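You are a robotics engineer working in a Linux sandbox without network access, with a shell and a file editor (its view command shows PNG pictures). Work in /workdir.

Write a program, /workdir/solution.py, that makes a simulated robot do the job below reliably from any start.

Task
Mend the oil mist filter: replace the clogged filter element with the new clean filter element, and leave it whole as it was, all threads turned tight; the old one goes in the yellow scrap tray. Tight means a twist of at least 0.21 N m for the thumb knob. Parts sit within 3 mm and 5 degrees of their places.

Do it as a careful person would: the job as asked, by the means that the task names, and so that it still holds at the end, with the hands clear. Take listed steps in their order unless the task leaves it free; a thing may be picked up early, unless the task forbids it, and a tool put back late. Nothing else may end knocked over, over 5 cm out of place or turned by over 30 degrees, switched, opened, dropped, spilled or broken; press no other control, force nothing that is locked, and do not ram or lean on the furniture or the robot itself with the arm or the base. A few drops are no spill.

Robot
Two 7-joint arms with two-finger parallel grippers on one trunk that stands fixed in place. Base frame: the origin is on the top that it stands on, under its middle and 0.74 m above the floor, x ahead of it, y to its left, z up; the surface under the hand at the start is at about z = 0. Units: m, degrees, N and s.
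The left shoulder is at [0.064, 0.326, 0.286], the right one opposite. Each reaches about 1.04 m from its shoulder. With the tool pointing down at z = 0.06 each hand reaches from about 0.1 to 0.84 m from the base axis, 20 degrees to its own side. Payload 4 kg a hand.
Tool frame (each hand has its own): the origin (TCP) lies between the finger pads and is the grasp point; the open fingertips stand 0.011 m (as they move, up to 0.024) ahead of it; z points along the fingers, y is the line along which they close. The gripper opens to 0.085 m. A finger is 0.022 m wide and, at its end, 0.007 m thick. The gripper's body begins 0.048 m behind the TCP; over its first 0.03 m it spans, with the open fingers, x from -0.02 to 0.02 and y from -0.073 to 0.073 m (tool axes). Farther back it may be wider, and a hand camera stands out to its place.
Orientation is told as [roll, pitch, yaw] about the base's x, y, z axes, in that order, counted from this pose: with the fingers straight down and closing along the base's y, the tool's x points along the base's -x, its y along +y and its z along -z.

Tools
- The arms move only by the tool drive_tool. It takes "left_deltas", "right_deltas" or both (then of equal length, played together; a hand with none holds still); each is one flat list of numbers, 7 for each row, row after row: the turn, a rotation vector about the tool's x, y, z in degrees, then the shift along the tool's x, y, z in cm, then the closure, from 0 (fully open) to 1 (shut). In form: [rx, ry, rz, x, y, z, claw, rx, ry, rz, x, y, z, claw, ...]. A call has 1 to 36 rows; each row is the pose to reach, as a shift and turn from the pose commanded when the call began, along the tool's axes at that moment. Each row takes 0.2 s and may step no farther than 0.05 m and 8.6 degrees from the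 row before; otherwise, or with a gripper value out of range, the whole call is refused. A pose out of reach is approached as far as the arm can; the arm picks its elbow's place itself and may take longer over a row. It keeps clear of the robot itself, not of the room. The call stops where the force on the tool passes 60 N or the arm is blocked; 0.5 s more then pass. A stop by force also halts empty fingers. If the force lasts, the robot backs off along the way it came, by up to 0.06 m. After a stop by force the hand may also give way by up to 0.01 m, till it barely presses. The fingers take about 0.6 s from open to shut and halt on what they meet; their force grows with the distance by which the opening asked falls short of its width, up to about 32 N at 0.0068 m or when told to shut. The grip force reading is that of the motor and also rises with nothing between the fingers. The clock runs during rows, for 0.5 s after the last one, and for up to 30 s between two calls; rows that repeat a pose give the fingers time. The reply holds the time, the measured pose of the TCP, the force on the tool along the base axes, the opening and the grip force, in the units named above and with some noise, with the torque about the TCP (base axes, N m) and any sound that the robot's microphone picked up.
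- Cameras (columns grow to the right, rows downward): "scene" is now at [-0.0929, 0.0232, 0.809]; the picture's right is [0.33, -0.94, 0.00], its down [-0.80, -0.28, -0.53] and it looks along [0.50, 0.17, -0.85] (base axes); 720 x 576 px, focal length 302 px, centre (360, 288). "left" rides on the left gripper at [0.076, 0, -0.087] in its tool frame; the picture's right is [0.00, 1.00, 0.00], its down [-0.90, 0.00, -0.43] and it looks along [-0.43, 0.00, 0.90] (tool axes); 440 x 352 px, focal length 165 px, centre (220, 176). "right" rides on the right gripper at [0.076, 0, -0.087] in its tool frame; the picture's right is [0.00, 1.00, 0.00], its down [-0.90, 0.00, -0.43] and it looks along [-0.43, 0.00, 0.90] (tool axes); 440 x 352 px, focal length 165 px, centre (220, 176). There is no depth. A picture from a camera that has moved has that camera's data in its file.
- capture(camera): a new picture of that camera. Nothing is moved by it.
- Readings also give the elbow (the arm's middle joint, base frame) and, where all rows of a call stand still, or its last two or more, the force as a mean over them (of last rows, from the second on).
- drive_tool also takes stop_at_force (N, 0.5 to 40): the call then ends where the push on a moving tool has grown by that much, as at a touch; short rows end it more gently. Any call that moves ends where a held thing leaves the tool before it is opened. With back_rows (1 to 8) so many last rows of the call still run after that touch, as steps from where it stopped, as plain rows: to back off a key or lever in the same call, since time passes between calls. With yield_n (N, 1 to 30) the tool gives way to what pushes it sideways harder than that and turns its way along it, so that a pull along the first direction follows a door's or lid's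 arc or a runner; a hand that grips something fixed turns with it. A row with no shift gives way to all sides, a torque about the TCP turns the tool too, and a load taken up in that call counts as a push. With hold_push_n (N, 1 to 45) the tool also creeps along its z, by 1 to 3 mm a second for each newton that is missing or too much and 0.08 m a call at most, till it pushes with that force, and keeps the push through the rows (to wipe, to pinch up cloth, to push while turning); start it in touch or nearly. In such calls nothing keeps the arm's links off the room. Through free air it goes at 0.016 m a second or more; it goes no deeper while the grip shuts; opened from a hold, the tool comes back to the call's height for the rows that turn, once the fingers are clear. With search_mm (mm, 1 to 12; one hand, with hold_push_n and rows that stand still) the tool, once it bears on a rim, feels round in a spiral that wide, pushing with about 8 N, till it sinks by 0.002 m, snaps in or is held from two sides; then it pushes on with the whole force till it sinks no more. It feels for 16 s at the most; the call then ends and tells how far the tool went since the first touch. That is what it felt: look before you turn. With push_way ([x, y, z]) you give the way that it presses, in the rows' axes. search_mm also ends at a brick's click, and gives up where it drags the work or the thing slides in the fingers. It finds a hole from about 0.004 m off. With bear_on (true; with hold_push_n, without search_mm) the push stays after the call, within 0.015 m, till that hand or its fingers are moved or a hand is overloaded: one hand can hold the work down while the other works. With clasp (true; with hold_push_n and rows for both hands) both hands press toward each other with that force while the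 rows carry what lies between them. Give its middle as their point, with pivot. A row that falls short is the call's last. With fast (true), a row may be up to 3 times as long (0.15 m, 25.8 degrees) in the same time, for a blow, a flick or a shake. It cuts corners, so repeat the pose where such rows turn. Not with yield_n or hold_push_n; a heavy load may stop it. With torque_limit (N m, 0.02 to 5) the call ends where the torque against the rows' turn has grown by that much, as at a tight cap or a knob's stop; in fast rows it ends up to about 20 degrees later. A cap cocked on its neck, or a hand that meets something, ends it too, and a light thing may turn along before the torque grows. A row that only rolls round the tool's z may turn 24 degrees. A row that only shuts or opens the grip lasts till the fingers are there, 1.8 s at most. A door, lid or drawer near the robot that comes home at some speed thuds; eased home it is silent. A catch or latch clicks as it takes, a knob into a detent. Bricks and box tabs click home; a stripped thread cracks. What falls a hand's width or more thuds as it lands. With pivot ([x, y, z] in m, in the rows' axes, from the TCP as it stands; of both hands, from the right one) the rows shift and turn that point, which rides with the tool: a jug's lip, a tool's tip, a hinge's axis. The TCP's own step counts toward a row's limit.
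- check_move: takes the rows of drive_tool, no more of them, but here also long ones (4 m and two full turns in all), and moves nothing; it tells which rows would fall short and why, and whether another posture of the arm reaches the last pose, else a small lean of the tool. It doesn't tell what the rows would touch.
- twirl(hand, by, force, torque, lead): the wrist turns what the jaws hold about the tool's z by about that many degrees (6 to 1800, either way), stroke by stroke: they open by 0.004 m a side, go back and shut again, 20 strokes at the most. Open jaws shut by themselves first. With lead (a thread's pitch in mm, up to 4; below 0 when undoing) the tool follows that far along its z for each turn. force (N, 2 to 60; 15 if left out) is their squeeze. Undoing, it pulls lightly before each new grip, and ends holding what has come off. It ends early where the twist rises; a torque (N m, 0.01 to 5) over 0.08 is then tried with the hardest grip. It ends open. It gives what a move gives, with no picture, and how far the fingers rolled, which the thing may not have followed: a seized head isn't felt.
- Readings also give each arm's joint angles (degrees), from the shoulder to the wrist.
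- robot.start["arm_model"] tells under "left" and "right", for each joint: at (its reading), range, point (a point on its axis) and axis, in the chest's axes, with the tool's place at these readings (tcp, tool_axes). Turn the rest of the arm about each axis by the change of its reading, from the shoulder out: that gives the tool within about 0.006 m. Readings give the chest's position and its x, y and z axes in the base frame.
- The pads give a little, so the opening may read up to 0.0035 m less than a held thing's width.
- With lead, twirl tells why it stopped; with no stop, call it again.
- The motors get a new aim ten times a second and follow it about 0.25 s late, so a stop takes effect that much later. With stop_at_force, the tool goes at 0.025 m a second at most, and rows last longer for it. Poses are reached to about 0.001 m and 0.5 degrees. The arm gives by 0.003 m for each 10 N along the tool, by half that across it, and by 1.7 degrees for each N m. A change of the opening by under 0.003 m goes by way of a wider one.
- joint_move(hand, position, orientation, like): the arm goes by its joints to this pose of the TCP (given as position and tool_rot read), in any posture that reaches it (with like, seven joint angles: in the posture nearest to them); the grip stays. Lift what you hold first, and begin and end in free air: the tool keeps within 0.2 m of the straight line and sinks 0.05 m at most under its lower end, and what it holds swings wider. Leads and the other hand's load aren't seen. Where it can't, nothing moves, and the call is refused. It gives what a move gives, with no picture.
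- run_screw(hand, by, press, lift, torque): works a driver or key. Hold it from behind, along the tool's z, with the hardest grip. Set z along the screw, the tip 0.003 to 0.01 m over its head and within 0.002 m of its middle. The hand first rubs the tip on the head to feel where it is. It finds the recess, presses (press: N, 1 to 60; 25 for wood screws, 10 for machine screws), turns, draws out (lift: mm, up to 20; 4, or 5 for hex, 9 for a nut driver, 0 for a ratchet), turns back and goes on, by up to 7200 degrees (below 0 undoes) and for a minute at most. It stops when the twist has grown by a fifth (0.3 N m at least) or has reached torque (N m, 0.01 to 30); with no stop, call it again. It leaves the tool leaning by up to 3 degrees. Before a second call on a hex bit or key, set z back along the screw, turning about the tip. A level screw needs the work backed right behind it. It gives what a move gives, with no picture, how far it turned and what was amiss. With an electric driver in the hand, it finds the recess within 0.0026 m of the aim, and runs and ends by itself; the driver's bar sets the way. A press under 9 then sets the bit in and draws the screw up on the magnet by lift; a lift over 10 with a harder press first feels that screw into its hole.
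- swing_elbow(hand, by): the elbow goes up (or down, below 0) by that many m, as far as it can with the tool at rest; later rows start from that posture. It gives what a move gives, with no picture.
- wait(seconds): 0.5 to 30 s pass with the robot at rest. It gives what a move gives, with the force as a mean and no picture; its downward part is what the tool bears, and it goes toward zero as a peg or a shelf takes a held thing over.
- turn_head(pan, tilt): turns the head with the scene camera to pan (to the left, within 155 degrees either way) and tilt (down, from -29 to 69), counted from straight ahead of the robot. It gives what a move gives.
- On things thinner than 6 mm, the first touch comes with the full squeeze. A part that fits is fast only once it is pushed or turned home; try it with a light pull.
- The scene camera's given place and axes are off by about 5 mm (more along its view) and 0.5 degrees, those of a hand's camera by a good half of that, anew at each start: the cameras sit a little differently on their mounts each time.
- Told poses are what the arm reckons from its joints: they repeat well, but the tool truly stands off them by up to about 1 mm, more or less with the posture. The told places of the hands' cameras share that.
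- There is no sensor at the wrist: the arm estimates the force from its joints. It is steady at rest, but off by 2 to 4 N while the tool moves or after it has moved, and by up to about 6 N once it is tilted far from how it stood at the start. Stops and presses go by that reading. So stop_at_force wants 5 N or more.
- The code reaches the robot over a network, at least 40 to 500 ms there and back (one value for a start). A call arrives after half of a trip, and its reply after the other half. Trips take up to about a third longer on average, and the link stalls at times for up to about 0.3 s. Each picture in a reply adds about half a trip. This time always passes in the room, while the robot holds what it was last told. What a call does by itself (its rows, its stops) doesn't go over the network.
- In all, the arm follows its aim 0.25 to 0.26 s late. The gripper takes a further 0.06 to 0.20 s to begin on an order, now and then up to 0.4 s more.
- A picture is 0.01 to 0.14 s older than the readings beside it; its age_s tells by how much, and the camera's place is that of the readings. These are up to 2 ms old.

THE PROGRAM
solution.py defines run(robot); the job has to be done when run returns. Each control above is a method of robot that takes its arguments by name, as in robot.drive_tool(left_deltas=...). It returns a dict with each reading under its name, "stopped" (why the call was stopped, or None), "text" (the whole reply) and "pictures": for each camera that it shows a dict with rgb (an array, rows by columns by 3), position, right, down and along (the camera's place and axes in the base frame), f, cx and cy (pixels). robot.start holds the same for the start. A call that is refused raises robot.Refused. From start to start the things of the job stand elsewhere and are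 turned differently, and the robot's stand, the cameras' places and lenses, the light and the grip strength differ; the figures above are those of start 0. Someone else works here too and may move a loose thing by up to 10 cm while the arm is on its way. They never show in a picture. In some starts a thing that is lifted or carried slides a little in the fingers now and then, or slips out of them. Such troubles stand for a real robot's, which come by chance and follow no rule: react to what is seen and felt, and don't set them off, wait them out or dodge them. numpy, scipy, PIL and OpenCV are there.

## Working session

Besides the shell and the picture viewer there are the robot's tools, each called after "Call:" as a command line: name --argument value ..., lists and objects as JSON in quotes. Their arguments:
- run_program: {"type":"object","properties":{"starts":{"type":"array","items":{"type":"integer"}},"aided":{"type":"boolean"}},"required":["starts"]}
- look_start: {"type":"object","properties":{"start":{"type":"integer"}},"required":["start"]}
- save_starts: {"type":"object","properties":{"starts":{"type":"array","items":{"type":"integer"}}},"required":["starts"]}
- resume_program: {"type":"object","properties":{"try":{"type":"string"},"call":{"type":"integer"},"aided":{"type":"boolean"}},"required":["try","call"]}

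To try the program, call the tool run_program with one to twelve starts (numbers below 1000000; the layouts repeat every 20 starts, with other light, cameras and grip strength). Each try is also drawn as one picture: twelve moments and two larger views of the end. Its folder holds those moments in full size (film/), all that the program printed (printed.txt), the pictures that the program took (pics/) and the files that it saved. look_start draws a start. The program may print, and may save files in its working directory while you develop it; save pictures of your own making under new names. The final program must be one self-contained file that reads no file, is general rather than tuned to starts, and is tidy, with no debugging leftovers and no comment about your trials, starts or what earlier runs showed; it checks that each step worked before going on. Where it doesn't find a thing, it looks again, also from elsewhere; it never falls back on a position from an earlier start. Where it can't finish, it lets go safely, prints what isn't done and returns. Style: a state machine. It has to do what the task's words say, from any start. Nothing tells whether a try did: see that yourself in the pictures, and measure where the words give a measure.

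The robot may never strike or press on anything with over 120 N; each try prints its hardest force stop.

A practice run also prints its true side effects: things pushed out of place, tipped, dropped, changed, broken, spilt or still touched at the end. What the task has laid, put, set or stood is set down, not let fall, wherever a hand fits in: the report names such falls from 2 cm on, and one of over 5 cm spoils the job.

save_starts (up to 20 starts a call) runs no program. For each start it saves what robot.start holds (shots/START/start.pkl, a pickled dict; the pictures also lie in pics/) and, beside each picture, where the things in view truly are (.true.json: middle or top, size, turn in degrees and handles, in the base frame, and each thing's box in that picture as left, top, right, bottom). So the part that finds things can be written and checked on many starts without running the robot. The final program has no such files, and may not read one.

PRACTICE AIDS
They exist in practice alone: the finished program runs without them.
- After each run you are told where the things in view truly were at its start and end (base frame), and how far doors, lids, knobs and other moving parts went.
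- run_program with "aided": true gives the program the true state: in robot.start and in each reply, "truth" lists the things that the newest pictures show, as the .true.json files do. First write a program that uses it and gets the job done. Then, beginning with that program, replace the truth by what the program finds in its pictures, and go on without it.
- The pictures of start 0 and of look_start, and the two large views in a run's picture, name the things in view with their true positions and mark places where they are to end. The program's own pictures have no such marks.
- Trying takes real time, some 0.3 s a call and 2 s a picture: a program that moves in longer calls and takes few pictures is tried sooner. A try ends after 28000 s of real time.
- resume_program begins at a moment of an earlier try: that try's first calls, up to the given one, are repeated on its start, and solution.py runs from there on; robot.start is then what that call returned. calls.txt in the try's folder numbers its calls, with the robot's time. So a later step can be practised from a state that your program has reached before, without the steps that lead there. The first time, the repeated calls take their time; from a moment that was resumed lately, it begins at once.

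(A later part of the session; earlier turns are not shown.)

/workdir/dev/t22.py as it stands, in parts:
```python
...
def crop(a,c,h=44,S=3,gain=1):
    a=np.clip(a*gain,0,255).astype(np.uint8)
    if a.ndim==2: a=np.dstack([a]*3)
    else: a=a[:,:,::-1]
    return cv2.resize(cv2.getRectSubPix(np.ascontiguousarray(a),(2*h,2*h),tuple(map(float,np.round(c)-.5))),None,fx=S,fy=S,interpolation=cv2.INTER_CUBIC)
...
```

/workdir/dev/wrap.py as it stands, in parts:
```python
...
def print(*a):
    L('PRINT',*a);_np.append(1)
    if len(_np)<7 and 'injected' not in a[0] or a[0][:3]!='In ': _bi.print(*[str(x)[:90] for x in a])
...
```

Call:
run_program --starts '[1,21,81,321]' --aided true

```text
start 1: the program ran to its end; ended at 255 s after 121 calls; force stops 0; side effects: none; picture: runs/044_start1/film.png
truly, at the start (base frame, m): filter stand middle [0.246, 0.137, 0.073], turned -144.0 degrees; clean filter element middle [0.376, 0.346, 0.02], turned -107.0 degrees; filter housing middle [0.246, 0.137, 0.078], turned -144.0 degrees; charcoal disc middle [0.246, 0.137, 0.124], turned -144.0 degrees; vent hood middle [0.246, 0.137, 0.131], turned -144.0 degrees; thumb knob middle [0.246, 0.137, 0.146], turned -144.0 degrees; scrap tray top [0.322, -0.096, 0.004], turned -117.0 degrees; spares board middle [0.277, 0.402, 0.008], turned -102.0 degrees; yellow scrap tray middle [0.322, -0.096, 0.015], turned -117.0 degrees; filter leaflet middle [0.569, 0.182, 0.133], turned -92.0 degrees
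truly, at the end (base frame, m): 
inject 25 0.003
In turn_up: a part left the fingers
The filter is whole and tight, with the clean element; the old one is in the tray.
121 calls 198 s: survey calibrate remap search study agl turn_up recover set_down study agl turn_up set_down | finish

start 21: the program ran to its end; ended at 246 s after 112 calls; force stops 0; side effects: none; picture: runs/044_start21/film.png
truly, at the start (base frame, m): filter stand middle [0.246, 0.137, 0.073], turned -144.0 degrees; clean filter element middle [0.376, 0.346, 0.02], turned -107.0 degrees; filter housing middle [0.246, 0.137, 0.078], turned -144.0 degrees; vent hood middle [0.246, 0.137, 0.131], turned -144.0 degrees; thumb knob middle [0.246, 0.137, 0.146], turned -144.0 degrees; scrap tray top [0.322, -0.096, 0.004], turned -117.0 degrees; yellow scrap tray middle [0.322, -0.096, 0.015], turned -117.0 degrees; filter leaflet middle [0.569, 0.182, 0.133], turned -92.0 degrees; spares board middle [0.277, 0.402, 0.008], turned -102.0 degrees
truly, at the end (base frame, m): filter stand middle [0.246, 0.137, 0.073], turned -144.0 degrees; clean filter element middle [0.389, 0.054, 0.028], turned 108.0 degrees; filter housing middle [0.246, 0.137, 0.078], turned -144.0 degrees; vent hood middle [0.246, 0.137, 0.131], turned -144.0 degrees; thumb knob middle [0.246, 0.137, 0.146], turned -144.0 degrees; scrap tray top [0.322, -0.096, 0.004], turned -117.0 degrees; yellow scrap tray middle [0.322, -0.096, 0.015], turned -117.0 degrees; spares board middle [0.277, 0.402, 0.008], turned -102.0 degrees
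inject 44 0.006
In grasp: the left arm fell short of its aim
In turn_up: a part left the fingers
The filter is whole and tight, with the clean element; the old one is in the tray.
112 calls 177 s: survey calibrate remap search study approach grasp recover study agl turn_up recover study agl turn_up set_down | finish

start 81: the program ran to its end; ended at 180 s after 86 calls; force stops 0; side effects: none; picture: runs/044_start81/film.png
truly, at the start (base frame, m): filter stand middle [0.246, 0.137, 0.073], turned -144.0 degrees; clean filter element middle [0.376, 0.346, 0.02], turned -107.0 degrees; filter housing middle [0.246, 0.137, 0.078], turned -144.0 degrees; vent hood middle [0.246, 0.137, 0.131], turned -144.0 degrees; thumb knob middle [0.246, 0.137, 0.146], turned -144.0 degrees; scrap tray top [0.322, -0.096, 0.004], turned -117.0 degrees; yellow scrap tray middle [0.322, -0.096, 0.015], turned -117.0 degrees; filter leaflet middle [0.569, 0.182, 0.133], turned -92.0 degrees; spares board middle [0.277, 0.402, 0.008], turned -102.0 degrees
truly, at the end (base frame, m): filter stand middle [0.246, 0.137, 0.073], turned -144.0 degrees; clean filter element middle [0.382, 0.053, 0.028], turned -23.0 degrees; filter housing middle [0.246, 0.137, 0.078], turned -144.0 degrees; vent hood middle [0.246, 0.137, 0.131], turned -144.0 degrees; thumb knob middle [0.246, 0.137, 0.146], turned -144.0 degrees; scrap tray top [0.322, -0.096, 0.004], turned -117.0 degrees; yellow scrap tray middle [0.322, -0.096, 0.015], turned -117.0 degrees; spares board middle [0.277, 0.402, 0.008], turned -102.0 degrees
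inject 44 0.0
In grasp: the left arm fell short of its aim
The filter is whole and tight, with the clean element; the old one is in the tray.
86 calls 141 s: survey calibrate remap search study approach grasp recover study agl turn_up set_down | finish

start 321: the program ran to its end; ended at 237 s after 115 calls; force stops 0; side effects: none; picture: runs/044_start321/film.png
truly, at the start (base frame, m): filter stand middle [0.246, 0.137, 0.073], turned -144.0 degrees; clean filter element middle [0.376, 0.346, 0.02], turned -107.0 degrees; filter housing middle [0.246, 0.137, 0.078], turned -144.0 degrees; charcoal disc middle [0.246, 0.137, 0.124], turned -144.0 degrees; vent hood middle [0.246, 0.137, 0.131], turned -144.0 degrees; thumb knob middle [0.246, 0.137, 0.146], turned -144.0 degrees; scrap tray top [0.322, -0.096, 0.004], turned -117.0 degrees; yellow scrap tray middle [0.322, -0.096, 0.015], turned -117.0 degrees; spares board middle [0.277, 0.402, 0.008], turned -102.0 degrees; filter leaflet middle [0.569, 0.182, 0.133], turned -92.0 degrees
truly, at the end (base frame, m): filter stand middle [0.246, 0.137, 0.073], turned -144.0 degrees; clean filter element middle [0.382, 0.053, 0.028], turned 115.0 degrees; filter housing middle [0.246, 0.137, 0.078], turned -144.0 degrees; vent hood middle [0.246, 0.137, 0.131], turned -144.0 degrees; thumb knob middle [0.246, 0.137, 0.146], turned -144.0 degrees; scrap tray top [0.322, -0.096, 0.004], turned -117.0 degrees; yellow scrap tray middle [0.322, -0.096, 0.015], turned -117.0 degrees; spares board middle [0.277, 0.402, 0.008], turned -102.0 degrees
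inject 44 0.0
In grasp: the left arm fell short of its aim
In turn_up: a part left the fingers
The filter is whole and tight, with the clean element; the old one is in the tray.
115 calls 174 s: survey calibrate remap search study approach grasp recover study agl turn_up recover study agl turn_up set_down | finish
```

```bash
cd /workdir && for s in 1 21 321; do echo "=== $s"; grep -n "left the" runs/044_start$s/log.txt | head -1 | cut -d: -f1 > /tmp/n; n=$(cat /tmp/n); sed -n "$((n-14)),$((n+14))p" runs/044_start$s/log.txt | cut -c1-235; done
```

```text
=== 1
43    L drive ([0.0, 0.0, 0.0, -3.37, -0.02, -7.16, 1.0], 8) -> t 92 [0.396, 0.3418, 0.1127] [0.4, -25.0, 163.4] F [0.5, -1.0, -0.4] Tz 0.02 w 0.0403 j3 -17  ["left joints allow a turn about the tool's z of: [230.0, -260.0]"]
44    L drive ([0.13, 24.9, -0.16, -1.36, 0.02, -1.47, 1.0], 4) -> t 94 [0.3892, 0.3438, 0.132] [-0.1, -0.1, 163.9] F [1.1, -1.3, -2.5] Tz -0.04 w 0.0403 j3 -21  ["left joints allow a turn about the tool's z of: [240.0, -280.0]"]
== LIFT clean filter element TABLE [0.3782 0.3471 0.021 ] [-0.9582  0.2861  0.    ] stand [0.2463 0.1374 0.    ] hold [-0.0124 -0.      0.0108] rt 74
45    L drive ([0.0, 0.0, 0.0, -0.02, -0.02, -9.44, 1.0], 5) -> t 95 [0.3896, 0.3433, 0.2267] [-0.1, -0.2, 163.9] F [-0.5, 0.3, -1.9] Tz -0.06 w 0.0403 j3 -23  ["left joints allow a turn about the tool's z of: [240.0, -190.0]"]
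== TURN_UP clean filter element TABLE [0.3782 0.3471 0.021 ] [-0.9582  0.2861  0.    ] stand [0.2463 0.1374 0.    ] hold [-0.0124 -0.      0.0108] rt 75
46    L drive ([-0.22, 0.1, -75.1, -23.08, -20.5, -2.21, 1.0], 11) -> t 98 [0.2243, 0.6044, 0.2494] [0.1, 0.2, -121.2] F [1.9, -1.0, -2.1] Tz 0.07 w 0.0403 j3 7  ["left joints allow a turn about the tool's z of: [170.0, -180.0]"]
47    R drive ([60.32, 20.96, 10.0, 4.3, -14.29, -1.11, 0.0], 12) -> t 102 [0.3697, -0.0926, 0.2608] [-63.0, 12.2, 177.1] F [-2.2, -1.6, 1.0] Tz 0.12 w 0.0851 j3 24  ["right joints allow a turn about the tool's z of: [250.0, -90.0]"]
48    R drive ([27.2, -5.71, 11.29, -2.16, -3.77, 5.43, 0.0], 5) -> t 103 [0.3504, -0.0273, 0.2653] [-90.0, -0.1, -179.9] F [-1.1, -3.5, -0.9] Tz 0.38 w 0.0851 j3 11  ["right joints allow a turn about the tool's z of: [260.0, -80.0]"]
49    L drive ([-0.01, -0.14, -11.42, -4.33, 19.57, -0.95, 1.0], 12) -> t 106 [0.3709, 0.466, 0.2592] [-0.1, -0.1, -110.0] F [0.0, -0.9, -2.3] Tz -0.08 w 0.0403 j3 -5  ["left joints allow a turn about the tool's z of: [230.0, -130.0]"]
50    L drive ([-0.17, 0.06, -11.44, -18.25, 10.61, -0.92, 1.0], 12) -> t 110 [0.4087, 0.2586, 0.2686] [0.1, -0.1, -98.5] F [1.5, -0.8, 0.0] Tz -0.06 w 0.0403 j3 -20  ["left joints allow a turn about the tool's z of: [340.0, -80.0]"]
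51    L drive ([0.09, 0.11, -8.5, -16.31, -3.5, -0.7, 1.0], 9) -> t 112 [0.3503, 0.1021, 0.2753] [0.1, -0.2, -89.7] F [1.0, 1.3, 0.7] Tz 0.03 w 0.0403 j3 -26  ["left joints allow a turn about the tool's z of: [360.0, -40.0]"]
52    L drive ([0.1, 0.2, 0.3, -2.97, -0.05, -0.04, 1.0], 3) -> t 114 [0.3499, 0.0732, 0.2759] [0.2, -0.1, -89.9] F [-0.5, 0.8, 1.8] Tz -0.04 w 0.0403 j3 -28  ["left joints allow a turn about the tool's z of: [360.0, -40.0]"]
53    R drive ([0.0, 0.0, 0.0, 0.0, 0.0, 0.0, 0.08], 1) -> t 115 [0.3499, -0.0262, 0.2654] [-90.0, -0.1, -179.9] F [-3.6, -1.8, -1.8] Tz -0.03 w 0.0781 j3 11  ["right joints allow a turn about the tool's z of: [260.0, -80.0]"]
54    R drive ([0.0, 0.1, -0.1, 0.02, 0.04, 6.02, 0.08], 16) stop_at_force=10 -> t 119 [0.3503, 0.0324, 0.264] [-89.8, -0.1, -179.9] F [-2.5, -6.3, -1.4] Tz 0.16 w 0.0784 j3 7  ["right joints allow a turn about the tool's z of: [270.0,
55    R drive ([0.0, 0.0, 0.0, 0.0, 0.0, 0.0, 1.0], 1) -> t 121 [0.3532, 0.0254, 0.2624] [-89.2, 0.0, 179.7] F [-3.2, -3.1, -2.7] Tz 0.05 w 0.0 j3 8 stopped in row 1 (right hand): the held thing left the tool; the commanded pose is now
PRINT In turn_up: a part left the fingers
== RECOVER clean filter element TABLE [0.3782 0.3471 0.021 ] [-0.9582  0.2861  0.    ] stand [0.2463 0.1374 0.    ] hold [-0.0124 -0.      0.0108] rt 99
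56    L wait seconds=1.5 -> t 123 [0.3519, 0.085, 0.2746] [0.1, 1.6, -89.6] F [2.9, -1.3, -0.2] Tz 0.07 w 0.0403 j3 -27  
57    R drive ([0.0, 0.0, 0.0, -0.0, 0.0, -5.0, 1.0], 5) -> t 125 [0.353, -0.0253, 0.2632] [-89.2, 0.0, 179.6] F [-2.4, 0.0, -2.9] Tz 0.06 w 0.0 j3 11  ["right joints allow a turn about the tool's z of: [260.0, -80.0]"]
58    R drive ([-65.17, 0.55, -17.3, 2.59, 1.15, -15.72, 0.0], 12) -> t 128 [0.3781, -0.1826, 0.2544] [-22.6, 13.9, -171.4] F [-0.4, -0.6, -0.8] Tz 0.19 w 0.0851 j3 21  ["right joints allow a turn about the tool's z of: [200.0, -140.0]
59    R drive ([-21.56, -15.14, -4.53, -1.97, 5.25, -2.23, 0.0], 5) -> t 130 [0.3678, -0.2416, 0.2506] [0.0, 0.2, -164.2] F [-1.5, 1.0, 1.3] Tz -0.01 w 0.0851 j3 16  ["right joints allow a turn about the tool's z of: [180.0, -170.0]"]
== SET_DOWN clean filter element TABLE [0.3782 0.3471 0.021 ] [-0.9582  0.2861  0.    ] stand [0.2463 0.1374 0.    ] hold [-0.0124 -0.      0.0108] rt 106
60    L drive ([-0.68, -0.87, 82.86, -2.69, 2.45, 2.98, 1.0], 12) -> t 133 [0.3769, 0.0585, 0.244] [-0.6, 0.1, -172.6] F [-0.4, -0.3, 1.6] Tz -0.04 w 0.0403 j3 -43  ["left joints allow a turn about the tool's z of: [290.0, -120.0]"]
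61    L swing by=0.3 -> t 134 [0.3767, 0.0585, 0.2442] [-0.6, 0.1, -172.6] F [-0.7, -0.4, 0.0] Tz 0.06 w 0.0403 j3 -33  ['left hand out of reach, approached as far as the arm can: row 1']
62    L drive ([-0.61, 0.16, 48.31, 1.18, 1.69, 1.77, 1.0], 7) -> t 137 [0.3904, 0.0436, 0.2267] [0.1, 0.3, 139.4] F [0.6, -0.4, 1.5] Tz 0.07 w 0.0403 j3 -43  ["left joints allow a turn about the tool's z of: [240.0, -180.0]"]
63    L swing by=0.3 -> t 139 [0.3901, 0.0437, 0.227] [-0.1, 0.0, 139.2] F [-0.4, -0.6, 0.7] Tz 0.03 w 0.0403 j3 -14  ['left hand out of reach, approached as far as the arm can: row 1']
64   capture left true [0.387, 0.046, 0.206] [0.172, 0.241] tilt 67 yaw -75.0 stand [0.246, 0.137] -144.0
65    L drive ([-0.1, 0.0, 0.11, 0.06, 0.01, 13.86, 1.0], 12) -> t 142 [0.3906, 0.0427, 0.0879] [0.0, 0.0, 139.1] F [-0.2, 0.1, 1.4] Tz 0.1 w 0.0403 j3 -12  ["left joints allow a turn about the tool's z of: [230.0, -230.0]"]
66    L drive ([-0.0, 0.0, 0.01, -0.05, -0.06, 7.81, 1.0], 32) stop_at_force=5.0 -> t 146 [0.3911, 0.0434, 0.0502] [0.0, 0.0, 139.2] F [0.4, 0.7, 0.1] Tz 0.0 w 0.0403 j3 -10 stopped in row 17 (left hand): the force on the tool changed 
=== 21
53    L drive ([-0.21, -0.07, 16.88, -0.51, -0.73, 0.01, 0.0], 3) -> t 118 [0.3895, 0.3451, 0.1905] [0.0, -0.2, 164.2] F [1.3, -1.1, -1.1] Tz -0.1 w 0.0852 j3 -11  ["left joints allow a turn about the tool's z of: [240.0, -200.0]"]
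54   capture left true [0.376, 0.348, 0.021] [-0.005, 0.047] tilt 90 yaw -106.0 stand [0.246, 0.137] -144.0
55    L drive ([0.0, 0.2, 0.08, 0.13, 0.03, 11.35, 0.0], 8) stop_at_force=10 -> t 124 [0.3909, 0.344, 0.0769] [0.2, 0.1, 164.4] F [2.7, 0.2, 0.1] Tz -0.06 w 0.0852 j3 -8  ["left joints allow a turn about the tool's z of: [230.0, -270.0
56   capture left true [0.376, 0.348, 0.021] [-0.005, 0.047] tilt 90 yaw -106.0 stand [0.246, 0.137] -144.0
== GRASP clean filter element TABLE [0.3781 0.3486 0.021 ] [-0.9618  0.2737  0.    ] stand [0.2462 0.1365 0.    ] hold None rt 95
57    L drive ([0.2, -0.1, 0.28, -0.06, -0.09, 0.29, 0.29], 1) -> t 126 [0.3904, 0.3453, 0.0742] [0.2, 0.2, 163.8] F [0.7, -1.6, -0.1] Tz -0.21 w 0.0604 j3 -8  ["left joints allow a turn about the tool's z of: [230.0, -270.0]"]
58    L drive ([0.2, -0.2, -0.32, 0.01, 0.01, 4.22, 0.29], 11) stop_at_force=8 -> t 130 [0.3908, 0.3453, 0.0323] [-0.2, -0.1, 164.3] F [1.4, -1.6, -1.1] Tz -0.15 w 0.0604 j3 -5  ["left joints allow a turn about the tool's z of: [230.0,
59    L drive ([0.0, 0.0, 0.0, 0.0, 0.0, 0.0, 1.0], 1) -> t 131 [0.3906, 0.3452, 0.0322] [-0.2, -0.1, 164.3] F [2.2, -1.4, -0.2] Tz -0.21 w 0.0408 j3 -5  ["left joints allow a turn about the tool's z of: [230.0, -260.0]"]
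== LIFT clean filter element TABLE [0.3781 0.3486 0.021 ] [-0.9618  0.2737  0.    ] stand [0.2462 0.1365 0.    ] hold [-0.0129  0.      0.0112] rt 99
60    L drive ([0.0, 0.0, 0.0, -0.03, -0.07, -19.5, 1.0], 10) -> t 134 [0.3897, 0.3454, 0.2273] [-0.2, -0.1, 164.4] F [1.5, -0.5, -1.8] Tz -0.17 w 0.0408 j3 -10  ["left joints allow a turn about the tool's z of: [240.0, -200.0]"]
== TURN_UP clean filter element TABLE [0.3781 0.3486 0.021 ] [-0.9618  0.2737  0.    ] stand [0.2462 0.1365 0.    ] hold [-0.0129  0.      0.0112] rt 101
61    L drive ([-0.24, -0.04, -74.6, -22.86, -20.52, -2.16, 1.0], 11) -> t 137 [0.2259, 0.6044, 0.25] [-0.2, 0.1, -121.3] F [0.8, -1.1, -0.4] Tz -0.23 w 0.0408 j3 19  ["left joints allow a turn about the tool's z of: [170.0, -180.0]"]
62    R drive ([60.26, 21.12, 10.19, 4.34, -14.21, -1.14, 0.0], 12) -> t 141 [0.3709, -0.093, 0.2613] [-62.7, 12.1, 177.1] F [1.0, 0.9, 0.3] Tz 0.21 w 0.0852 j3 29  ["right joints allow a turn about the tool's z of: [250.0, -90.0]"]
63    R drive ([27.5, -5.72, 11.18, -2.29, -3.79, 5.45, 0.0], 5) -> t 143 [0.3494, -0.0256, 0.2646] [-90.2, -0.1, 179.9] F [2.0, -0.7, 0.0] Tz 0.3 w 0.0852 j3 15  ["right joints allow a turn about the tool's z of: [260.0, -80.0]"]
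64    L drive ([-0.07, 0.12, -11.42, -4.38, 19.5, -1.02, 1.0], 12) -> t 145 [0.3118, 0.5433, 0.2552] [-0.1, 0.1, -115.3] F [1.1, -0.3, -1.2] Tz -0.2 w 0.0 j3 12 stopped in row 8 (left hand): the held thing left the tool; the commanded 
PRINT In turn_up: a part left the fingers
== RECOVER clean filter element TABLE [0.3781 0.3486 0.021 ] [-0.9618  0.2737  0.    ] stand [0.2462 0.1365 0.    ] hold [-0.0129  0.      0.0112] rt 108
65    L wait seconds=1.5 -> t 147 [0.3112, 0.5437, 0.2553] [-0.1, 0.1, -115.2] F [1.6, 0.1, 0.1] Tz -0.33 w 0.0 j3 12  
66    L drive ([0.0, 0.0, 0.0, 0.0, 0.0, 0.0, 0.29], 1) -> t 149 [0.3112, 0.5437, 0.2553] [-0.1, 0.1, -115.2] F [1.7, -0.1, -0.1] Tz -0.35 w 0.06 j3 12  ["left joints allow a turn about the tool's z of: [200.0, -150.0]"]
67    R drive ([-65.92, 0.72, -17.42, 2.79, 0.98, -15.66, 0.0], 12) -> t 152 [0.3771, -0.1823, 0.2552] [-22.9, 14.4, -171.7] F [1.9, -0.4, 0.1] Tz 0.13 w 0.0852 j3 25  ["right joints allow a turn about the tool's z of: [200.0, -140.0]"
68    R drive ([-21.78, -15.71, -4.68, -1.88, 5.31, -2.18, 0.0], 5) -> t 154 [0.3673, -0.2419, 0.2497] [-0.1, -0.1, -164.1] F [1.2, -0.3, -0.6] Tz 0.11 w 0.0852 j3 20  ["right joints allow a turn about the tool's z of: [180.0, -170.0]"
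69    L drive ([-0.1, -0.09, 5.8, 1.81, -10.41, 0.56, 0.0], 7) -> t 156 [0.2244, 0.6048, 0.2511] [0.0, 0.4, -120.9] F [1.1, -0.2, 0.7] Tz -0.19 w 0.0848 j3 20  ["left joints allow a turn about the tool's z of: [170.0, -180.0]"]
70    L turn_ pan=10 tilt=64 -> t 158 [0.2247, 0.6047, 0.2508] [-0.1, 0.4, -120.9] F [1.6, -1.6, -0.1] Tz -0.26 w 0.0848 j3 20  
71   capture scene true [0.222, 0.486, 0.021] [-0.007, 0.05] tilt 90 yaw -30.0 stand [0.246, 0.137] -144.0
== STUDY clean filter element TABLE [0.3112 0.5437 0.028 ] [-0.9618  0.2737  0.    ] stand [0.2462 0.1365 0.    ] hold None rt 115
72    L drive ([-0.16, -0.38, 18.74, -11.61, 14.3, 5.97, 0.0], 8) -> t 160 [0.2871, 0.4315, 0.1902] [-0.3, -0.1, -139.9] F [2.1, 0.3, 0.1] Tz -0.27 w 0.0848 j3 3  ["left joints allow a turn about the tool's z of: [190.0, -160.0]"]
73   capture left true [0.222, 0.486, 0.021] [-0.007, 0.05] tilt 90 yaw -30.0 stand [0.246, 0.137] -144.0
74    L drive ([-0.3, 0.1, -0.26, 0.04, -13.99, 0.09, 0.0], 10) -> t 164 [0.1975, 0.5383, 0.1894] [0.3, -0.1, -139.3] F [1.5, 0.0, -1.0] Tz -0.22 w 0.0848 j3 19  ["left joints allow a turn about the tool's z of: [150.0, -190.0]"]
75   capture left true [0.222, 0.486, 0.021] [-0.007, 0.05] tilt 90 yaw -30.0 stand [0.246, 0.137] -144.0
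=== 321
54   capture left true [0.376, 0.348, 0.02] [-0.005, 0.046] tilt 90 yaw -106.0 stand [0.246, 0.137] -144.0
55    L drive ([0.2, -0.5, 0.19, -0.02, 0.03, 11.32, 0.0], 8) stop_at_force=10 -> t 112 [0.3912, 0.3463, 0.0769] [-0.2, 0.1, 163.7] F [-0.1, 0.1, 0.2] Tz 0.09 w 0.0852 j3 -3  ["left joints allow a turn about the tool's z of: [230.0, -2
56   capture left true [0.376, 0.348, 0.02] [-0.005, 0.046] tilt 90 yaw -106.0 stand [0.246, 0.137] -144.0
== GRASP clean filter element TABLE [0.3796 0.3488 0.021 ] [ 0.9604 -0.2788  0.    ] stand [0.2465 0.1386 0.    ] hold None rt 87
57    L drive ([-0.2, -0.1, -0.11, 0.11, 0.09, 0.29, 0.29], 1) -> t 114 [0.3918, 0.3448, 0.0737] [0.0, -0.4, 163.7] F [0.0, 0.5, -0.6] Tz 0.08 w 0.0605 j3 -3  ["left joints allow a turn about the tool's z of: [230.0, -260.0]"]
58    L drive ([-0.0, 0.4, -0.11, 0.04, -0.04, 4.17, 0.29], 11) stop_at_force=8 -> t 117 [0.3925, 0.3456, 0.0324] [-0.2, 0.0, 164.2] F [-0.6, 0.9, -0.8] Tz 0.04 w 0.0605 j3 -2  ["left joints allow a turn about the tool's z of: [230.0, 
59    L drive ([0.0, 0.0, 0.0, 0.0, 0.0, 0.0, 1.0], 1) -> t 118 [0.3926, 0.3455, 0.0326] [-0.2, 0.0, 164.2] F [-0.3, 0.9, -0.8] Tz 0.03 w 0.0408 j3 -2  ["left joints allow a turn about the tool's z of: [230.0, -260.0]"]
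== LIFT clean filter element TABLE [0.3796 0.3488 0.021 ] [ 0.9604 -0.2788  0.    ] stand [0.2465 0.1386 0.    ] hold [-0.0134  0.      0.0116] rt 91
60    L drive ([0.0, 0.0, 0.0, -0.0, -0.07, -19.55, 1.0], 10) -> t 121 [0.3924, 0.3465, 0.2282] [-0.1, 0.0, 164.3] F [0.0, 0.2, -1.1] Tz -0.08 w 0.0408 j3 -4  ["left joints allow a turn about the tool's z of: [160.0, -200.0]"]
== TURN_UP clean filter element TABLE [0.3796 0.3488 0.021 ] [ 0.9604 -0.2788  0.    ] stand [0.2465 0.1386 0.    ] hold [-0.0134  0.      0.0116] rt 93
61    L drive ([-0.09, -0.07, -74.7, -23.12, -20.27, -2.14, 1.0], 11) -> t 124 [0.225, 0.6049, 0.2488] [0.0, 0.1, -121.4] F [-0.9, -0.1, -0.3] Tz 0.01 w 0.0408 j3 25  ["left joints allow a turn about the tool's z of: [170.0, -180.0]"]
62    R drive ([60.15, 21.29, 10.24, 4.4, -14.18, -1.11, 0.0], 12) -> t 127 [0.3703, -0.093, 0.2606] [-62.8, 12.5, 177.0] F [1.0, 1.4, 0.9] Tz 0.13 w 0.0852 j3 19  ["right joints allow a turn about the tool's z of: [250.0, -90.0]"]
63    R drive ([27.41, -5.9, 11.55, -2.23, -3.85, 5.42, 0.0], 5) -> t 129 [0.3498, -0.0262, 0.2654] [-90.1, 0.1, 179.9] F [-0.5, 3.7, 1.9] Tz 0.08 w 0.0852 j3 8  ["right joints allow a turn about the tool's z of: [260.0, -80.0]"]
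64    L drive ([-0.06, -0.1, -11.45, -4.34, 19.54, -1.03, 1.0], 12) -> t 132 [0.3701, 0.4661, 0.2592] [0.1, -0.5, -109.9] F [-1.6, -0.8, -0.6] Tz 0.02 w 0.0408 j3 12  ["left joints allow a turn about the tool's z of: [220.0, -130.0]"]
65    L drive ([-0.0, 0.51, -11.31, -18.21, 10.61, -0.8, 1.0], 12) -> t 134 [0.4105, 0.3201, 0.2653] [0.1, 0.5, -102.1] F [-0.6, 0.2, -0.6] Tz -0.07 w 0.0 j3 3 stopped in row 10 (left hand): the held thing left the tool; the commanded 
PRINT In turn_up: a part left the fingers
== RECOVER clean filter element TABLE [0.3796 0.3488 0.021 ] [ 0.9604 -0.2788  0.    ] stand [0.2465 0.1386 0.    ] hold [-0.0134  0.      0.0116] rt 103
66    L wait seconds=1.5 -> t 137 [0.4107, 0.3209, 0.2655] [0.1, 0.5, -102.0] F [-0.5, -0.4, -1.1] Tz -0.09 w 0.0 j3 3  
67    L drive ([0.0, 0.0, 0.0, 0.0, 0.0, 0.0, 0.29], 1) -> t 138 [0.4107, 0.3209, 0.2655] [0.1, 0.5, -102.0] F [-0.5, -0.3, -1.3] Tz -0.1 w 0.0601 j3 3  ["left joints allow a turn about the tool's z of: [260.0, -100.0]"]
68    R drive ([-65.76, 0.6, -17.19, 2.72, 1.06, -15.64, 0.0], 12) -> t 141 [0.377, -0.1829, 0.255] [-23.0, 14.2, -171.5] F [-2.4, 0.7, 0.7] Tz -0.05 w 0.0852 j3 17  ["right joints allow a turn about the tool's z of: [200.0, -140.0]"]
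69    R drive ([-21.92, -15.48, -4.51, -1.88, 5.26, -2.19, 0.0], 5) -> t 143 [0.368, -0.2422, 0.2506] [0.1, -0.3, -164.4] F [-0.9, 1.8, 0.9] Tz -0.04 w 0.0852 j3 12  ["right joints allow a turn about the tool's z of: [180.0, -170.0]"]
70    L drive ([0.17, -0.4, 11.4, 17.81, -11.76, 1.1, 0.0], 12) -> t 146 [0.3317, 0.5199, 0.2558] [0.3, 0.1, -112.9] F [-1.0, -0.8, -0.7] Tz -0.13 w 0.0852 j3 16  ["left joints allow a turn about the tool's z of: [210.0, -150.0]"]
71    L drive ([0.29, -0.12, 8.1, 3.6, -13.14, 0.52, 0.0], 8) -> t 148 [0.2253, 0.6049, 0.251] [-0.3, -0.4, -121.1] F [-0.9, -0.3, -1.0] Tz -0.06 w 0.0852 j3 26  ["left joints allow a turn about the tool's z of: [170.0, -180.0]"]
72    L turn_ pan=10 tilt=64 -> t 149 [0.2256, 0.6048, 0.2509] [-0.4, -0.3, -121.1] F [-0.9, -0.1, -1.0] Tz -0.07 w 0.0848 j3 25  
73   capture scene true [0.395, 0.338, 0.021] [-0.007, 0.049] tilt 90 yaw -16.0 stand [0.246, 0.137] -144.0
== STUDY clean filter element TABLE [0.4107 0.3209 0.028 ] [ 0.9604 -0.2788  0.    ] stand [0.2465 0.1386 0.    ] hold None rt 111
74    L drive ([-0.15, 0.45, 48.29, -18.19, 24.4, 4.8, 0.0], 12) -> t 153 [0.3386, 0.3218, 0.2017] [-0.2, 0.2, -169.6] F [-0.7, 0.2, -1.0] Tz -0.07 w 0.0852 j3 -4  ["left joints allow a turn about the tool's z of: [190.0, -160.0]"]
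75    L drive ([-0.22, -0.18, 11.87, -3.18, 6.39, 1.14, 0.0], 3) -> t 154 [0.3187, 0.2541, 0.1896] [-0.2, -0.1, 178.5] F [-1.5, 0.6, 0.2] Tz 0.05 w 0.0848 j3 -10  ["left joints allow a turn about the tool's z of: [190.0, -160.0]"]
76   capture left true [0.395, 0.338, 0.021] [-0.007, 0.049] tilt 90 yaw -16.0 stand [0.246, 0.137] -144.0
```

```bash
cd /workdir && for d in runs/*; do s=${d##*start}; if [ $((s % 20)) -eq 1 ] && [ -f $d/printed.txt ]; then echo "$d: $(grep -h '^In ' $d/printed.txt | cut -c4-48 | tr '\n' ';' | cut -c1-200)"; fi; done; sed -n 78,100p runs/044_start1/log.txt | cut -c1-200
```

```text
runs/006_start1: 
runs/009_start1: 
runs/010_start1: turn_up: a part left the fingers;turn_up: the left arm was stopped: stopped (l;set_down: a part left the fingers;
runs/012_start1: lift: the filter housing caught on the rod;
runs/013_start21: turn_up: a part left the fingers;
runs/015_start101: 
runs/024_start81: 
runs/025_start121: 
runs/027_start141: grasp: the clean filter element is not in the;grasp: the clean filter element is not in the;grasp: the clean filter element is not in the;set_down: a part left the fingers;
runs/028_start141: grasp: the clean filter element is not in the;grasp: the clean filter element is not in the;
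runs/028_start161: lift: a part left the fingers;
runs/028_start181: 
runs/028_start201: 
runs/029_start121: 
runs/029_start141: 
runs/031_start221: 
runs/031_start241: 
runs/033_start221: 
runs/033_start241: lift: a part left the fingers;
runs/036_start301: 
runs/037_start321: turn_up: the hands touched;set_down: the left arm fell short of its aim;set_down: a part left the fingers;
runs/038_start321: 
runs/039_start321: 
runs/040_start321: 
runs/041_start321: 
runs/042_start321: 
runs/043_start321: 
runs/044_start1: turn_up: a part left the fingers;
runs/044_start21: grasp: the left arm fell short of its aim;turn_up: a part left the fingers;
runs/044_start321: grasp: the left arm fell short of its aim;turn_up: a part left the fingers;
runs/044_start81: grasp: the left arm fell short of its aim;
65    L drive ([-0.1, 0.0, 0.11, 0.06, 0.01, 13.86, 1.0], 12) -> t 142 [0.3906, 0.0427, 0.0879] [0.0, 0.0, 139.1] F [-0.2, 0.1, 1.4] Tz 0.1 w 0.0403 j3 -12  ["left joints allow a turn about the tool's
66    L drive ([-0.0, 0.0, 0.01, -0.05, -0.06, 7.81, 1.0], 32) stop_at_force=5.0 -> t 146 [0.3911, 0.0434, 0.0502] [0.0, 0.0, 139.2] F [0.4, 0.7, 0.1] Tz 0.0 w 0.0403 j3 -10 stopped in row 17 (left ha
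67    L drive ([-0.0, 0.0, 0.11, -0.04, 0.03, 4.04, 1.0], 17) stop_at_force=5.0 -> t 148 [0.391, 0.0434, 0.0502] [0.0, -0.1, 139.2] F [1.1, 1.0, 0.3] Tz 0.01 w 0.0403 j3 -10 stopped in row 2 (left han
68    L drive ([0.0, 0.0, 0.0, 0.0, 0.0, 0.0, 0.29], 1) -> t 149 [0.391, 0.0434, 0.0501] [0.0, -0.1, 139.2] F [1.5, 0.7, -0.6] Tz 0.0 w 0.0603 j3 -10  ["left joints allow a turn about the tool's z of:
69    L drive ([0.0, 0.0, 0.0, -0.01, 0.0, -5.0, 0.29], 4) -> t 150 [0.3909, 0.0437, 0.1004] [0.0, 0.0, 139.2] F [1.7, -1.0, -2.3] Tz -0.09 w 0.0603 j3 -12  ["left joints allow a turn about the tool's
70    L drive ([0.0, 0.0, 0.0, 0.0, 0.0, 0.0, 0.0], 1) -> t 152 [0.3908, 0.0436, 0.1001] [0.0, 0.0, 139.2] F [1.1, -1.0, -2.2] Tz -0.09 w 0.0851 j3 -12  ["left joints allow a turn about the tool's z o
71   capture left true [0.395, 0.04, 0.02] [-0.005, 0.046] tilt 90 yaw -131.0 stand [0.246, 0.137] -144.0
== STUDY clean filter element TABLE [0.3971 0.04   0.021 ] [-0.757   0.6534  0.    ] stand [0.2463 0.1374 0.    ] hold None rt 125
72    L drive ([0.0, 0.0, 0.0, 0.0, 0.0, -8.99, 0.0], 3) -> t 154 [0.3908, 0.0433, 0.1905] [0.0, 0.0, 139.2] F [1.1, 1.2, -1.4] Tz 0.06 w 0.0851 j3 -14  ["left joints allow a turn about the tool's z o
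73    L drive ([0.0, 0.0, -46.06, -17.14, -27.66, -2.75, 0.0], 12) -> t 157 [0.4428, 0.3661, 0.2171] [0.3, -0.1, -174.7] F [-0.2, -1.7, -1.0] Tz 0.08 w 0.0851 j3 3  ["left joints allow a turn about th
74    L drive ([0.24, 0.22, -46.02, -15.6, -23.59, -2.93, 0.0], 12) -> t 160 [0.2655, 0.5859, 0.2469] [-0.1, 0.2, -128.9] F [3.0, -1.5, -1.6] Tz 0.04 w 0.0851 j3 24  ["left joints allow a turn about t
75    L drive ([-0.09, -0.21, -7.9, -1.13, -4.32, -0.31, 0.0], 2) -> t 161 [0.2252, 0.6042, 0.2492] [0.0, 0.1, -120.9] F [1.1, -2.3, -1.6] Tz 0.03 w 0.0851 j3 28  ["left joints allow a turn about the 
76    R drive ([0.03, -0.1, -31.87, 6.54, -15.59, 6.06, 0.0], 7) -> t 163 [0.388, -0.0734, 0.1891] [0.2, -0.4, -132.1] F [-0.3, -1.3, -0.7] Tz 0.0 w 0.0851 j3 4  ["right joints allow a turn about the 
77   capture right true [0.395, 0.04, 0.02] [-0.005, 0.046] tilt 90 yaw -131.0 stand [0.246, 0.137] -144.0
78    R drive ([0.2, 0.4, 0.23, 0.05, -13.96, -0.14, 0.0], 6) -> t 166 [0.2843, 0.0205, 0.1915] [-0.1, 0.1, -132.3] F [0.6, 0.3, 0.0] Tz -0.24 w 0.0851 j3 0  ["right joints allow a turn about the tool
79   capture right true [0.395, 0.04, 0.02] [-0.005, 0.046] tilt 90 yaw -131.0 stand [0.246, 0.137] -144.0
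80    R drive ([-0.1, -0.1, 0.03, 9.03, 7.03, 0.15, 0.0], 4) -> t 168 [0.398, 0.0393, 0.1901] [-0.4, 0.0, -132.6] F [-2.3, -0.8, -1.6] Tz -0.17 w 0.0851 j3 3  ["right joints allow a turn about the too
81   capture right true [0.395, 0.04, 0.02] [-0.005, 0.046] tilt 90 yaw -131.0 stand [0.246, 0.137] -144.0
== APPROACH clean filter element TABLE [0.3947 0.0401 0.021 ] [-0.759  0.651  0.   ] stand [0.2463 0.1374 0.    ] hold None rt 136
82    R drive ([-0.3, 0.26, 81.25, -0.11, 0.93, 0.0, 0.0], 12) -> t 173 [0.4039, 0.0326, 0.1897] [-0.2, 0.3, 146.3] F [-0.1, 0.0, -1.7] Tz -0.08 w 0.0851 j3 24  ["right joints allow a turn about the t
83    R drive ([-0.22, -0.29, 6.92, 0.11, 0.04, -0.03, 0.0], 1) -> t 174 [0.4047, 0.0311, 0.1894] [0.1, 0.0, 139.2] F [-0.5, -1.6, 0.6] Tz -0.11 w 0.0851 j3 25  ["right joints allow a turn about the t
84   capture right true [0.395, 0.04, 0.02] [-0.005, 0.046] tilt 90 yaw -131.0 stand [0.246, 0.137] -144.0
85    R drive ([0.1, 0.0, -0.18, -0.09, -0.08, 11.24, 0.0], 8) stop_at_force=10 -> t 180 [0.4046, 0.0329, 0.0775] [0.0, 0.1, 139.3] F [-0.9, 1.2, 1.1] Tz 0.08 w 0.0851 j3 22  ["right joints allow a tu
```

```bash
cd /workdir && tail -22 runs/044_start1/log.txt | cut -c1-190
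```

```text
105    R drive ([0.12, 0.05, -48.73, 7.3, 10.61, 3.53, 0.0], 12) -> t 226 [0.374, -0.2228, 0.256] [-0.1, 0.1, -172.2] F [-0.1, 0.4, 1.0] Tz -0.15 w 0.0851 j3 20  ["right joints allow a turn 
106    R drive ([-0.09, -0.11, -8.2, -0.89, 1.81, 0.6, 0.0], 2) -> t 227 [0.3677, -0.2423, 0.2499] [-0.1, 0.0, -164.2] F [0.4, 0.0, 0.3] Tz -0.05 w 0.0851 j3 20  ["right joints allow a turn 
== SET_DOWN clean filter element TABLE [0.3946 0.0402 0.021 ] [-0.759  0.651  0.   ] stand [0.2463 0.1374 0.    ] hold [0.    0.    0.026] rt 180
107    L drive ([69.74, -20.52, 28.0, 2.53, -3.25, 2.69, 1.0], 12) -> t 230 [0.3755, 0.0585, 0.2318] [15.6, 9.6, 148.7] F [-0.4, 1.2, 0.1] Tz 0.06 w 0.0407 j3 -3  ["left joints allow a turn 
108    L drive ([14.72, -10.82, 8.22, 0.71, 0.04, 0.96, 1.0], 3) -> t 232 [0.3814, 0.0515, 0.2241] [-0.2, -0.3, 138.9] F [0.5, 0.4, 2.2] Tz 0.08 w 0.0407 j3 -2  ["left joints allow a turn ab
109   capture left true [0.381, 0.051, 0.197] [0.169, 0.226] tilt 179 yaw 64.0 stand [0.246, 0.137] -144.0
110    L drive ([-0.2, 0.3, -0.19, 0.05, 0.05, 13.81, 1.0], 12) -> t 235 [0.3805, 0.0512, 0.0857] [0.3, 0.1, 139.1] F [0.5, 0.6, 0.0] Tz -0.01 w 0.0407 j3 0  ["left joints allow a turn about
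111    L drive ([0.3, -0.1, 0.01, 0.02, -0.1, 5.37, 1.0], 22) stop_at_force=5.0 -> t 239 [0.3812, 0.0514, 0.0546] [0.2, 0.1, 139.0] F [-1.4, -0.8, 1.4] Tz -0.07 w 0.0407 j3 0 stopped in row 
112    L drive ([0.0, 0.0, 0.0, 0.0, 0.0, 0.0, 0.29], 1) -> t 240 [0.3812, 0.0514, 0.0545] [0.2, 0.1, 139.0] F [-1.6, -1.0, 0.9] Tz -0.06 w 0.0596 j3 0  ["left joints allow a turn about the 
113    L drive ([0.0, 0.0, 0.0, 0.01, 0.02, -5.0, 0.29], 4) -> t 242 [0.3811, 0.0517, 0.1047] [0.2, 0.1, 139.0] F [-0.8, -3.7, -1.0] Tz 0.05 w 0.0596 j3 -1  ["left joints allow a turn about 
114    L drive ([0.0, 0.0, 0.0, 0.0, 0.0, 0.0, 0.0], 1) -> t 243 [0.3812, 0.0517, 0.1047] [0.2, 0.1, 139.0] F [-0.2, -3.4, -0.5] Tz 0.03 w 0.0851 j3 -1  ["left joints allow a turn about the 
115   capture left
== NEXT_STEP clean filter element TABLE [0.3837 0.0513 0.028 ] [0. 0. 1.] stand [0.2463 0.1374 0.    ] hold None rt 193
== FINISH stand [0.2463 0.1374 0.    ] hold None rt 193
116    L drive ([0.0, 0.0, 0.0, 0.01, 0.03, -8.53, 0.0], 3) -> t 245 [0.3808, 0.0513, 0.1901] [-0.1, 0.2, 139.1] F [0.0, -0.9, -0.8] Tz 0.12 w 0.0851 j3 -1  ["left joints allow a turn about 
117    L drive ([0.08, -0.15, -46.11, -16.36, -27.17, -2.77, 0.0], 12) -> t 248 [0.4338, 0.3641, 0.2173] [-0.1, 0.1, -174.7] F [0.9, -0.8, 0.6] Tz 0.12 w 0.0851 j3 16  ["left joints allow a 
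118    L drive ([-0.04, -0.12, -46.02, -14.75, -23.66, -2.79, 0.0], 12) -> t 251 [0.2649, 0.5853, 0.2459] [0.2, 0.1, -128.7] F [0.4, -2.0, -1.0] Tz -0.02 w 0.0851 j3 36  ["left joints allow 
119    L swing by=0.3 -> t 252 [0.2654, 0.5852, 0.2457] [0.0, 0.0, -128.8] F [-0.1, -1.9, -1.3] Tz 0.0 w 0.0851 j3 36  ['left hand out of reach, approached as far as the arm can: row 1']
120    L drive ([0.0, 0.0, -7.8, -1.06, -4.35, -0.43, 0.0], 2) -> t 253 [0.2245, 0.6042, 0.2496] [0.1, 0.1, -120.7] F [1.0, -1.7, -0.6] Tz 0.04 w 0.0851 j3 40  ["left joints allow a turn abo
121    L swing by=0.3 -> t 254 [0.2247, 0.6042, 0.2496] [0.0, 0.0, -120.8] F [0.3, -2.4, -0.5] Tz 0.07 w 0.0851 j3 40  ['left hand out of reach, approached as far as the arm can: row 1']
PRINT The filter is whole and tight, with the clean element; the old one is in the tray.
TRACE 121 survey calibrate remap search study agl turn_up recover set_down study agl turn_up set_down | finish
```

View /workdir/runs/044_start1/film.png

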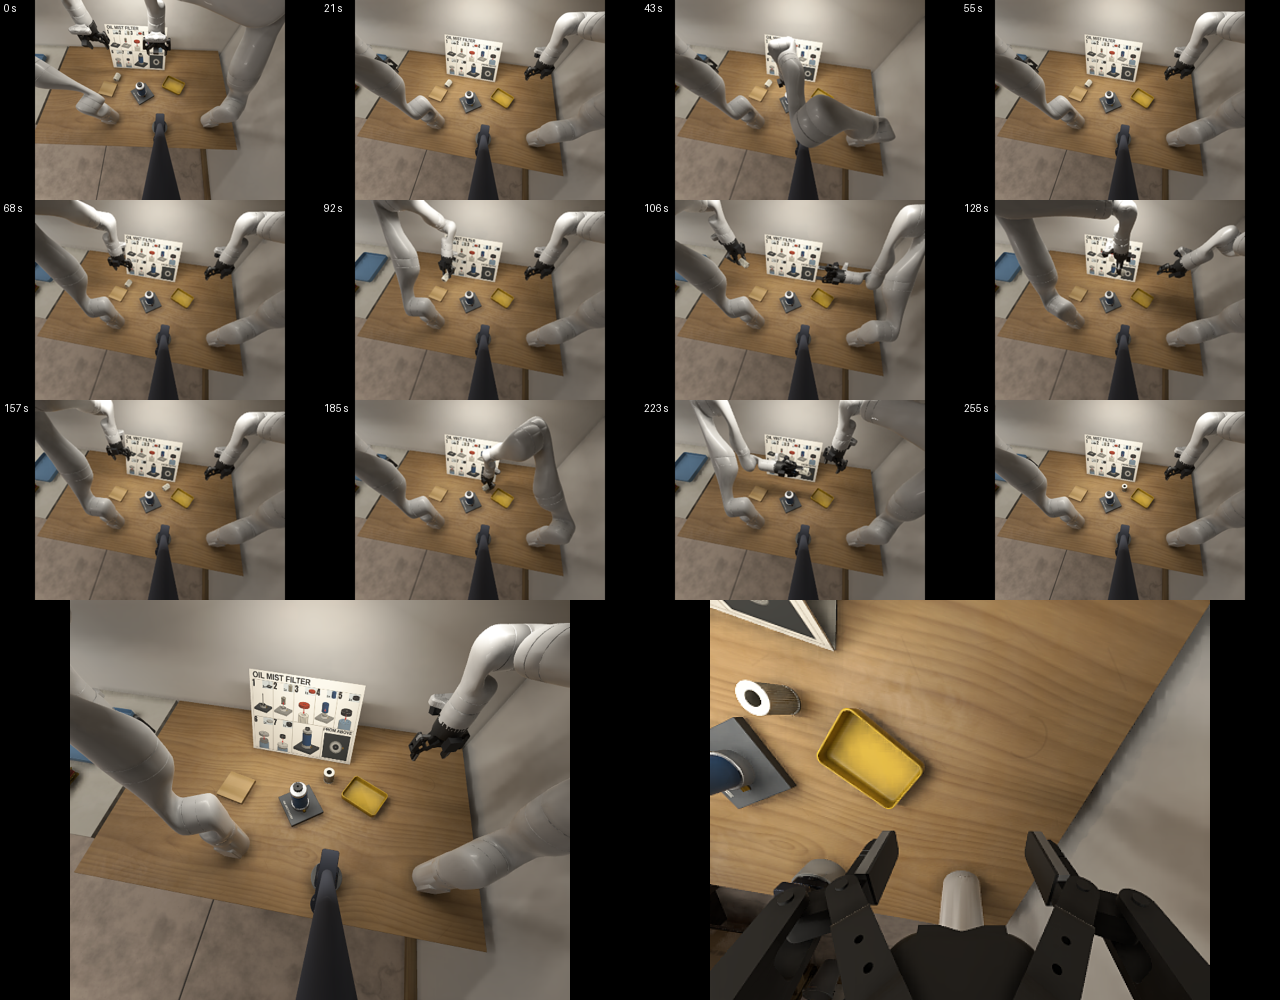

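```bash
cd /workdir && for d in runs/*; do [ -f $d/log.txt ] || continue; n=$(grep -c "tilt 1[78][0-9]" $d/log.txt); [ $n -gt 0 ] && echo "$d $n $(grep -B12 'tilt 1[78][0-9]' $d/log.txt | grep '^==' | tail -1 | cut -c1-50)"; done; echo; for r in 033_start221 033_start241 029_start121 029_start141 044_start21 044_start81 044_start321; do echo $r; awk '/^==/{c=($0 ~ /clean/)} c && /capture/ && /true/' runs/$r/log.txt | tail -1 | cut -c1-120; done
```

```text
runs/011_start12 21 == APPROACH filter housing ROD [0.384  0.0052 0.03
runs/011_start15 7 == SET_DOWN filter housing TABLE [0.3335 0.0586 0.
runs/011_start17 11 == APPROACH filter housing ROD [ 0.5078 -0.1205  0
runs/011_start4 8 == SET_DOWN thumb knob TABLE [0.4191 0.3777 0.0095
runs/011_start6 2 == SET_DOWN thumb knob TABLE [0.3427 0.251  0.1527
runs/012_start1 3 == CHECK_SEAT clean filter element ROD [0.2463 0.1
runs/012_start12 1 == SET_DOWN filter housing ROD [ 0.4423 -0.1678  0
runs/012_start15 75 == SET_DOWN vent hood ROD [0.334  0.0594 0.1757] [
runs/012_start3 68 == RECOVER charcoal disc TABLE [0.2389 0.079  0.12
runs/012_start9 38 == APPROACH seal disc ROD [-0.0253  0.35    0.0045
runs/013_start20 10 == APPROACH vent hood ROD [0.175  0.2238 0.0055] [
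runs/013_start23 2 == SET_DOWN filter housing TABLE [ 0.2378 -0.1221 
runs/013_start24 13 == CHECK_SEAT charcoal disc ROD [0.307  0.1166 0.1
runs/013_start25 3 == SET_DOWN filter housing TABLE [0.3598 0.1404 0.
runs/013_start29 60 == SEARCH thumb knob ROD [ 0.5614 -0.5407  0.0328]
runs/013_start35 6 == APPROACH thumb knob ROD [ 0.2513 -0.0795  0.009
runs/014_start40 4 == APPROACH filter housing ROD [0.4348 0.1168 0.03
runs/014_start45 10 == SET_DOWN charcoal disc TABLE [ 0.4189 -0.0153  
runs/014_start58 15 == APPROACH thumb knob ROD [0.2638 0.0974 0.0095] 
runs/016_start58 23 == APPROACH vent hood ROD [0.2965 0.2967 0.0055] [
runs/016_start65 4 == APPROACH filter housing ROD [ 0.2776 -0.0352  0
runs/016_start72 14 == APPROACH vent hood ROD [ 0.2347 -0.0281  0.0055
runs/024_start81 5 == MOUNT clean filter element ROD [0.3899 0.0503 0
runs/025_start121 5 == MOUNT clean filter element ROD [0.3886 0.0606 0
runs/028_start141 3 == CHECK_SEAT clean filter element ROD [0.2459 0.1
runs/028_start161 6 == CHECK_SEAT clean filter element ROD [0.2465 0.1
runs/028_start181 5 == MOUNT clean filter element ROD [0.3937 0.0736 0
runs/028_start201 3 == CHECK_SEAT clean filter element ROD [0.2465 0.1
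runs/029_start121 3 == CHECK_SEAT clean filter element ROD [0.2451 0.1
runs/029_start141 3 == CHECK_SEAT clean filter element ROD [0.246  0.1
runs/044_start1 1 == SET_DOWN clean filter element TABLE [0.3946 0.0
runs/044_start81 2 == SET_DOWN clean filter element TABLE [0.3784 0.3

033_start221
033_start241
029_start121
220   capture right true [0.246, 0.138, 0.074] [0.046, 0.102] tilt 180 yaw -7.0 stand [0.246, 0.137] -144.0
029_start141
216   capture right true [0.246, 0.138, 0.074] [0.046, 0.102] tilt 180 yaw -7.0 stand [0.246, 0.137] -144.0
044_start21
109   capture right true [0.389, 0.054, 0.028] [0.0, 0.056] tilt 0 yaw 108.0 stand [0.246, 0.137] -144.0
044_start81
84   capture right true [0.382, 0.053, 0.028] [0.0, 0.056] tilt 180 yaw -23.0 stand [0.246, 0.137] -144.0
044_start321
113   capture right true [0.382, 0.053, 0.028] [0.0, 0.056] tilt 0 yaw 115.0 stand [0.246, 0.137] -144.0awk: fatal: cannot open file `runs/033_start221/log.txt' for reading: No such file or directory
awk: fatal: cannot open file `runs/033_start241/log.txt' for reading: No such file or directory
```

```bash
cd /workdir && python - <<'E'
import pickle, numpy as np
from PIL import Image
def load(d):
    f=open(f'runs/{d}/rec.pkl','rb');o=[]
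    while True:
        try:o.append(pickle.load(f))
        except EOFError:return o
ims=[]
for d in ('044_start1','044_start81','044_start21','044_start321'):
    o=load(d)
    caps=[(i,x) for i,x in enumerate(o) if isinstance(x,tuple) and x[0]=='capture']
    for i,(n,k,r) in caps[-2:]:
        t=r.get('truth');t=t.get('things',t) if isinstance(t,dict) else t
        print(d,i,k,[ (x['name'],x['tilt']) for x in t or [] if 'clean' in x['name']], len(t or []), r['text'][-160:].replace('\n',' | ') if not t else '')
        ims.append(Image.fromarray(r['pictures'][k['camera']]['rgb']).crop((150,90,290,260)).resize((420,510),Image.LANCZOS))
m=Image.new('RGB',(420*4,1020))
for j,im in enumerate(ims): m.paste(im,(420*(j//2),510*(j%2)))
m.save('v/ends.png')
E
```

```text
044_start1 109 {'camera': 'left'} [('clean filter element', 179)] 10 
044_start1 115 {'camera': 'left'} [] 0 taken
044_start81 78 {'camera': 'right'} [('clean filter element', 180)] 10 
044_start81 84 {'camera': 'right'} [('clean filter element', 180)] 10 
044_start21 103 {'camera': 'right'} [('clean filter element', 1)] 10 
044_start21 109 {'camera': 'right'} [('clean filter element', 0)] 10 
044_start321 107 {'camera': 'right'} [('clean filter element', 0)] 10 
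044_start321 113 {'camera': 'right'} [('clean filter element', 0)] 10 
```

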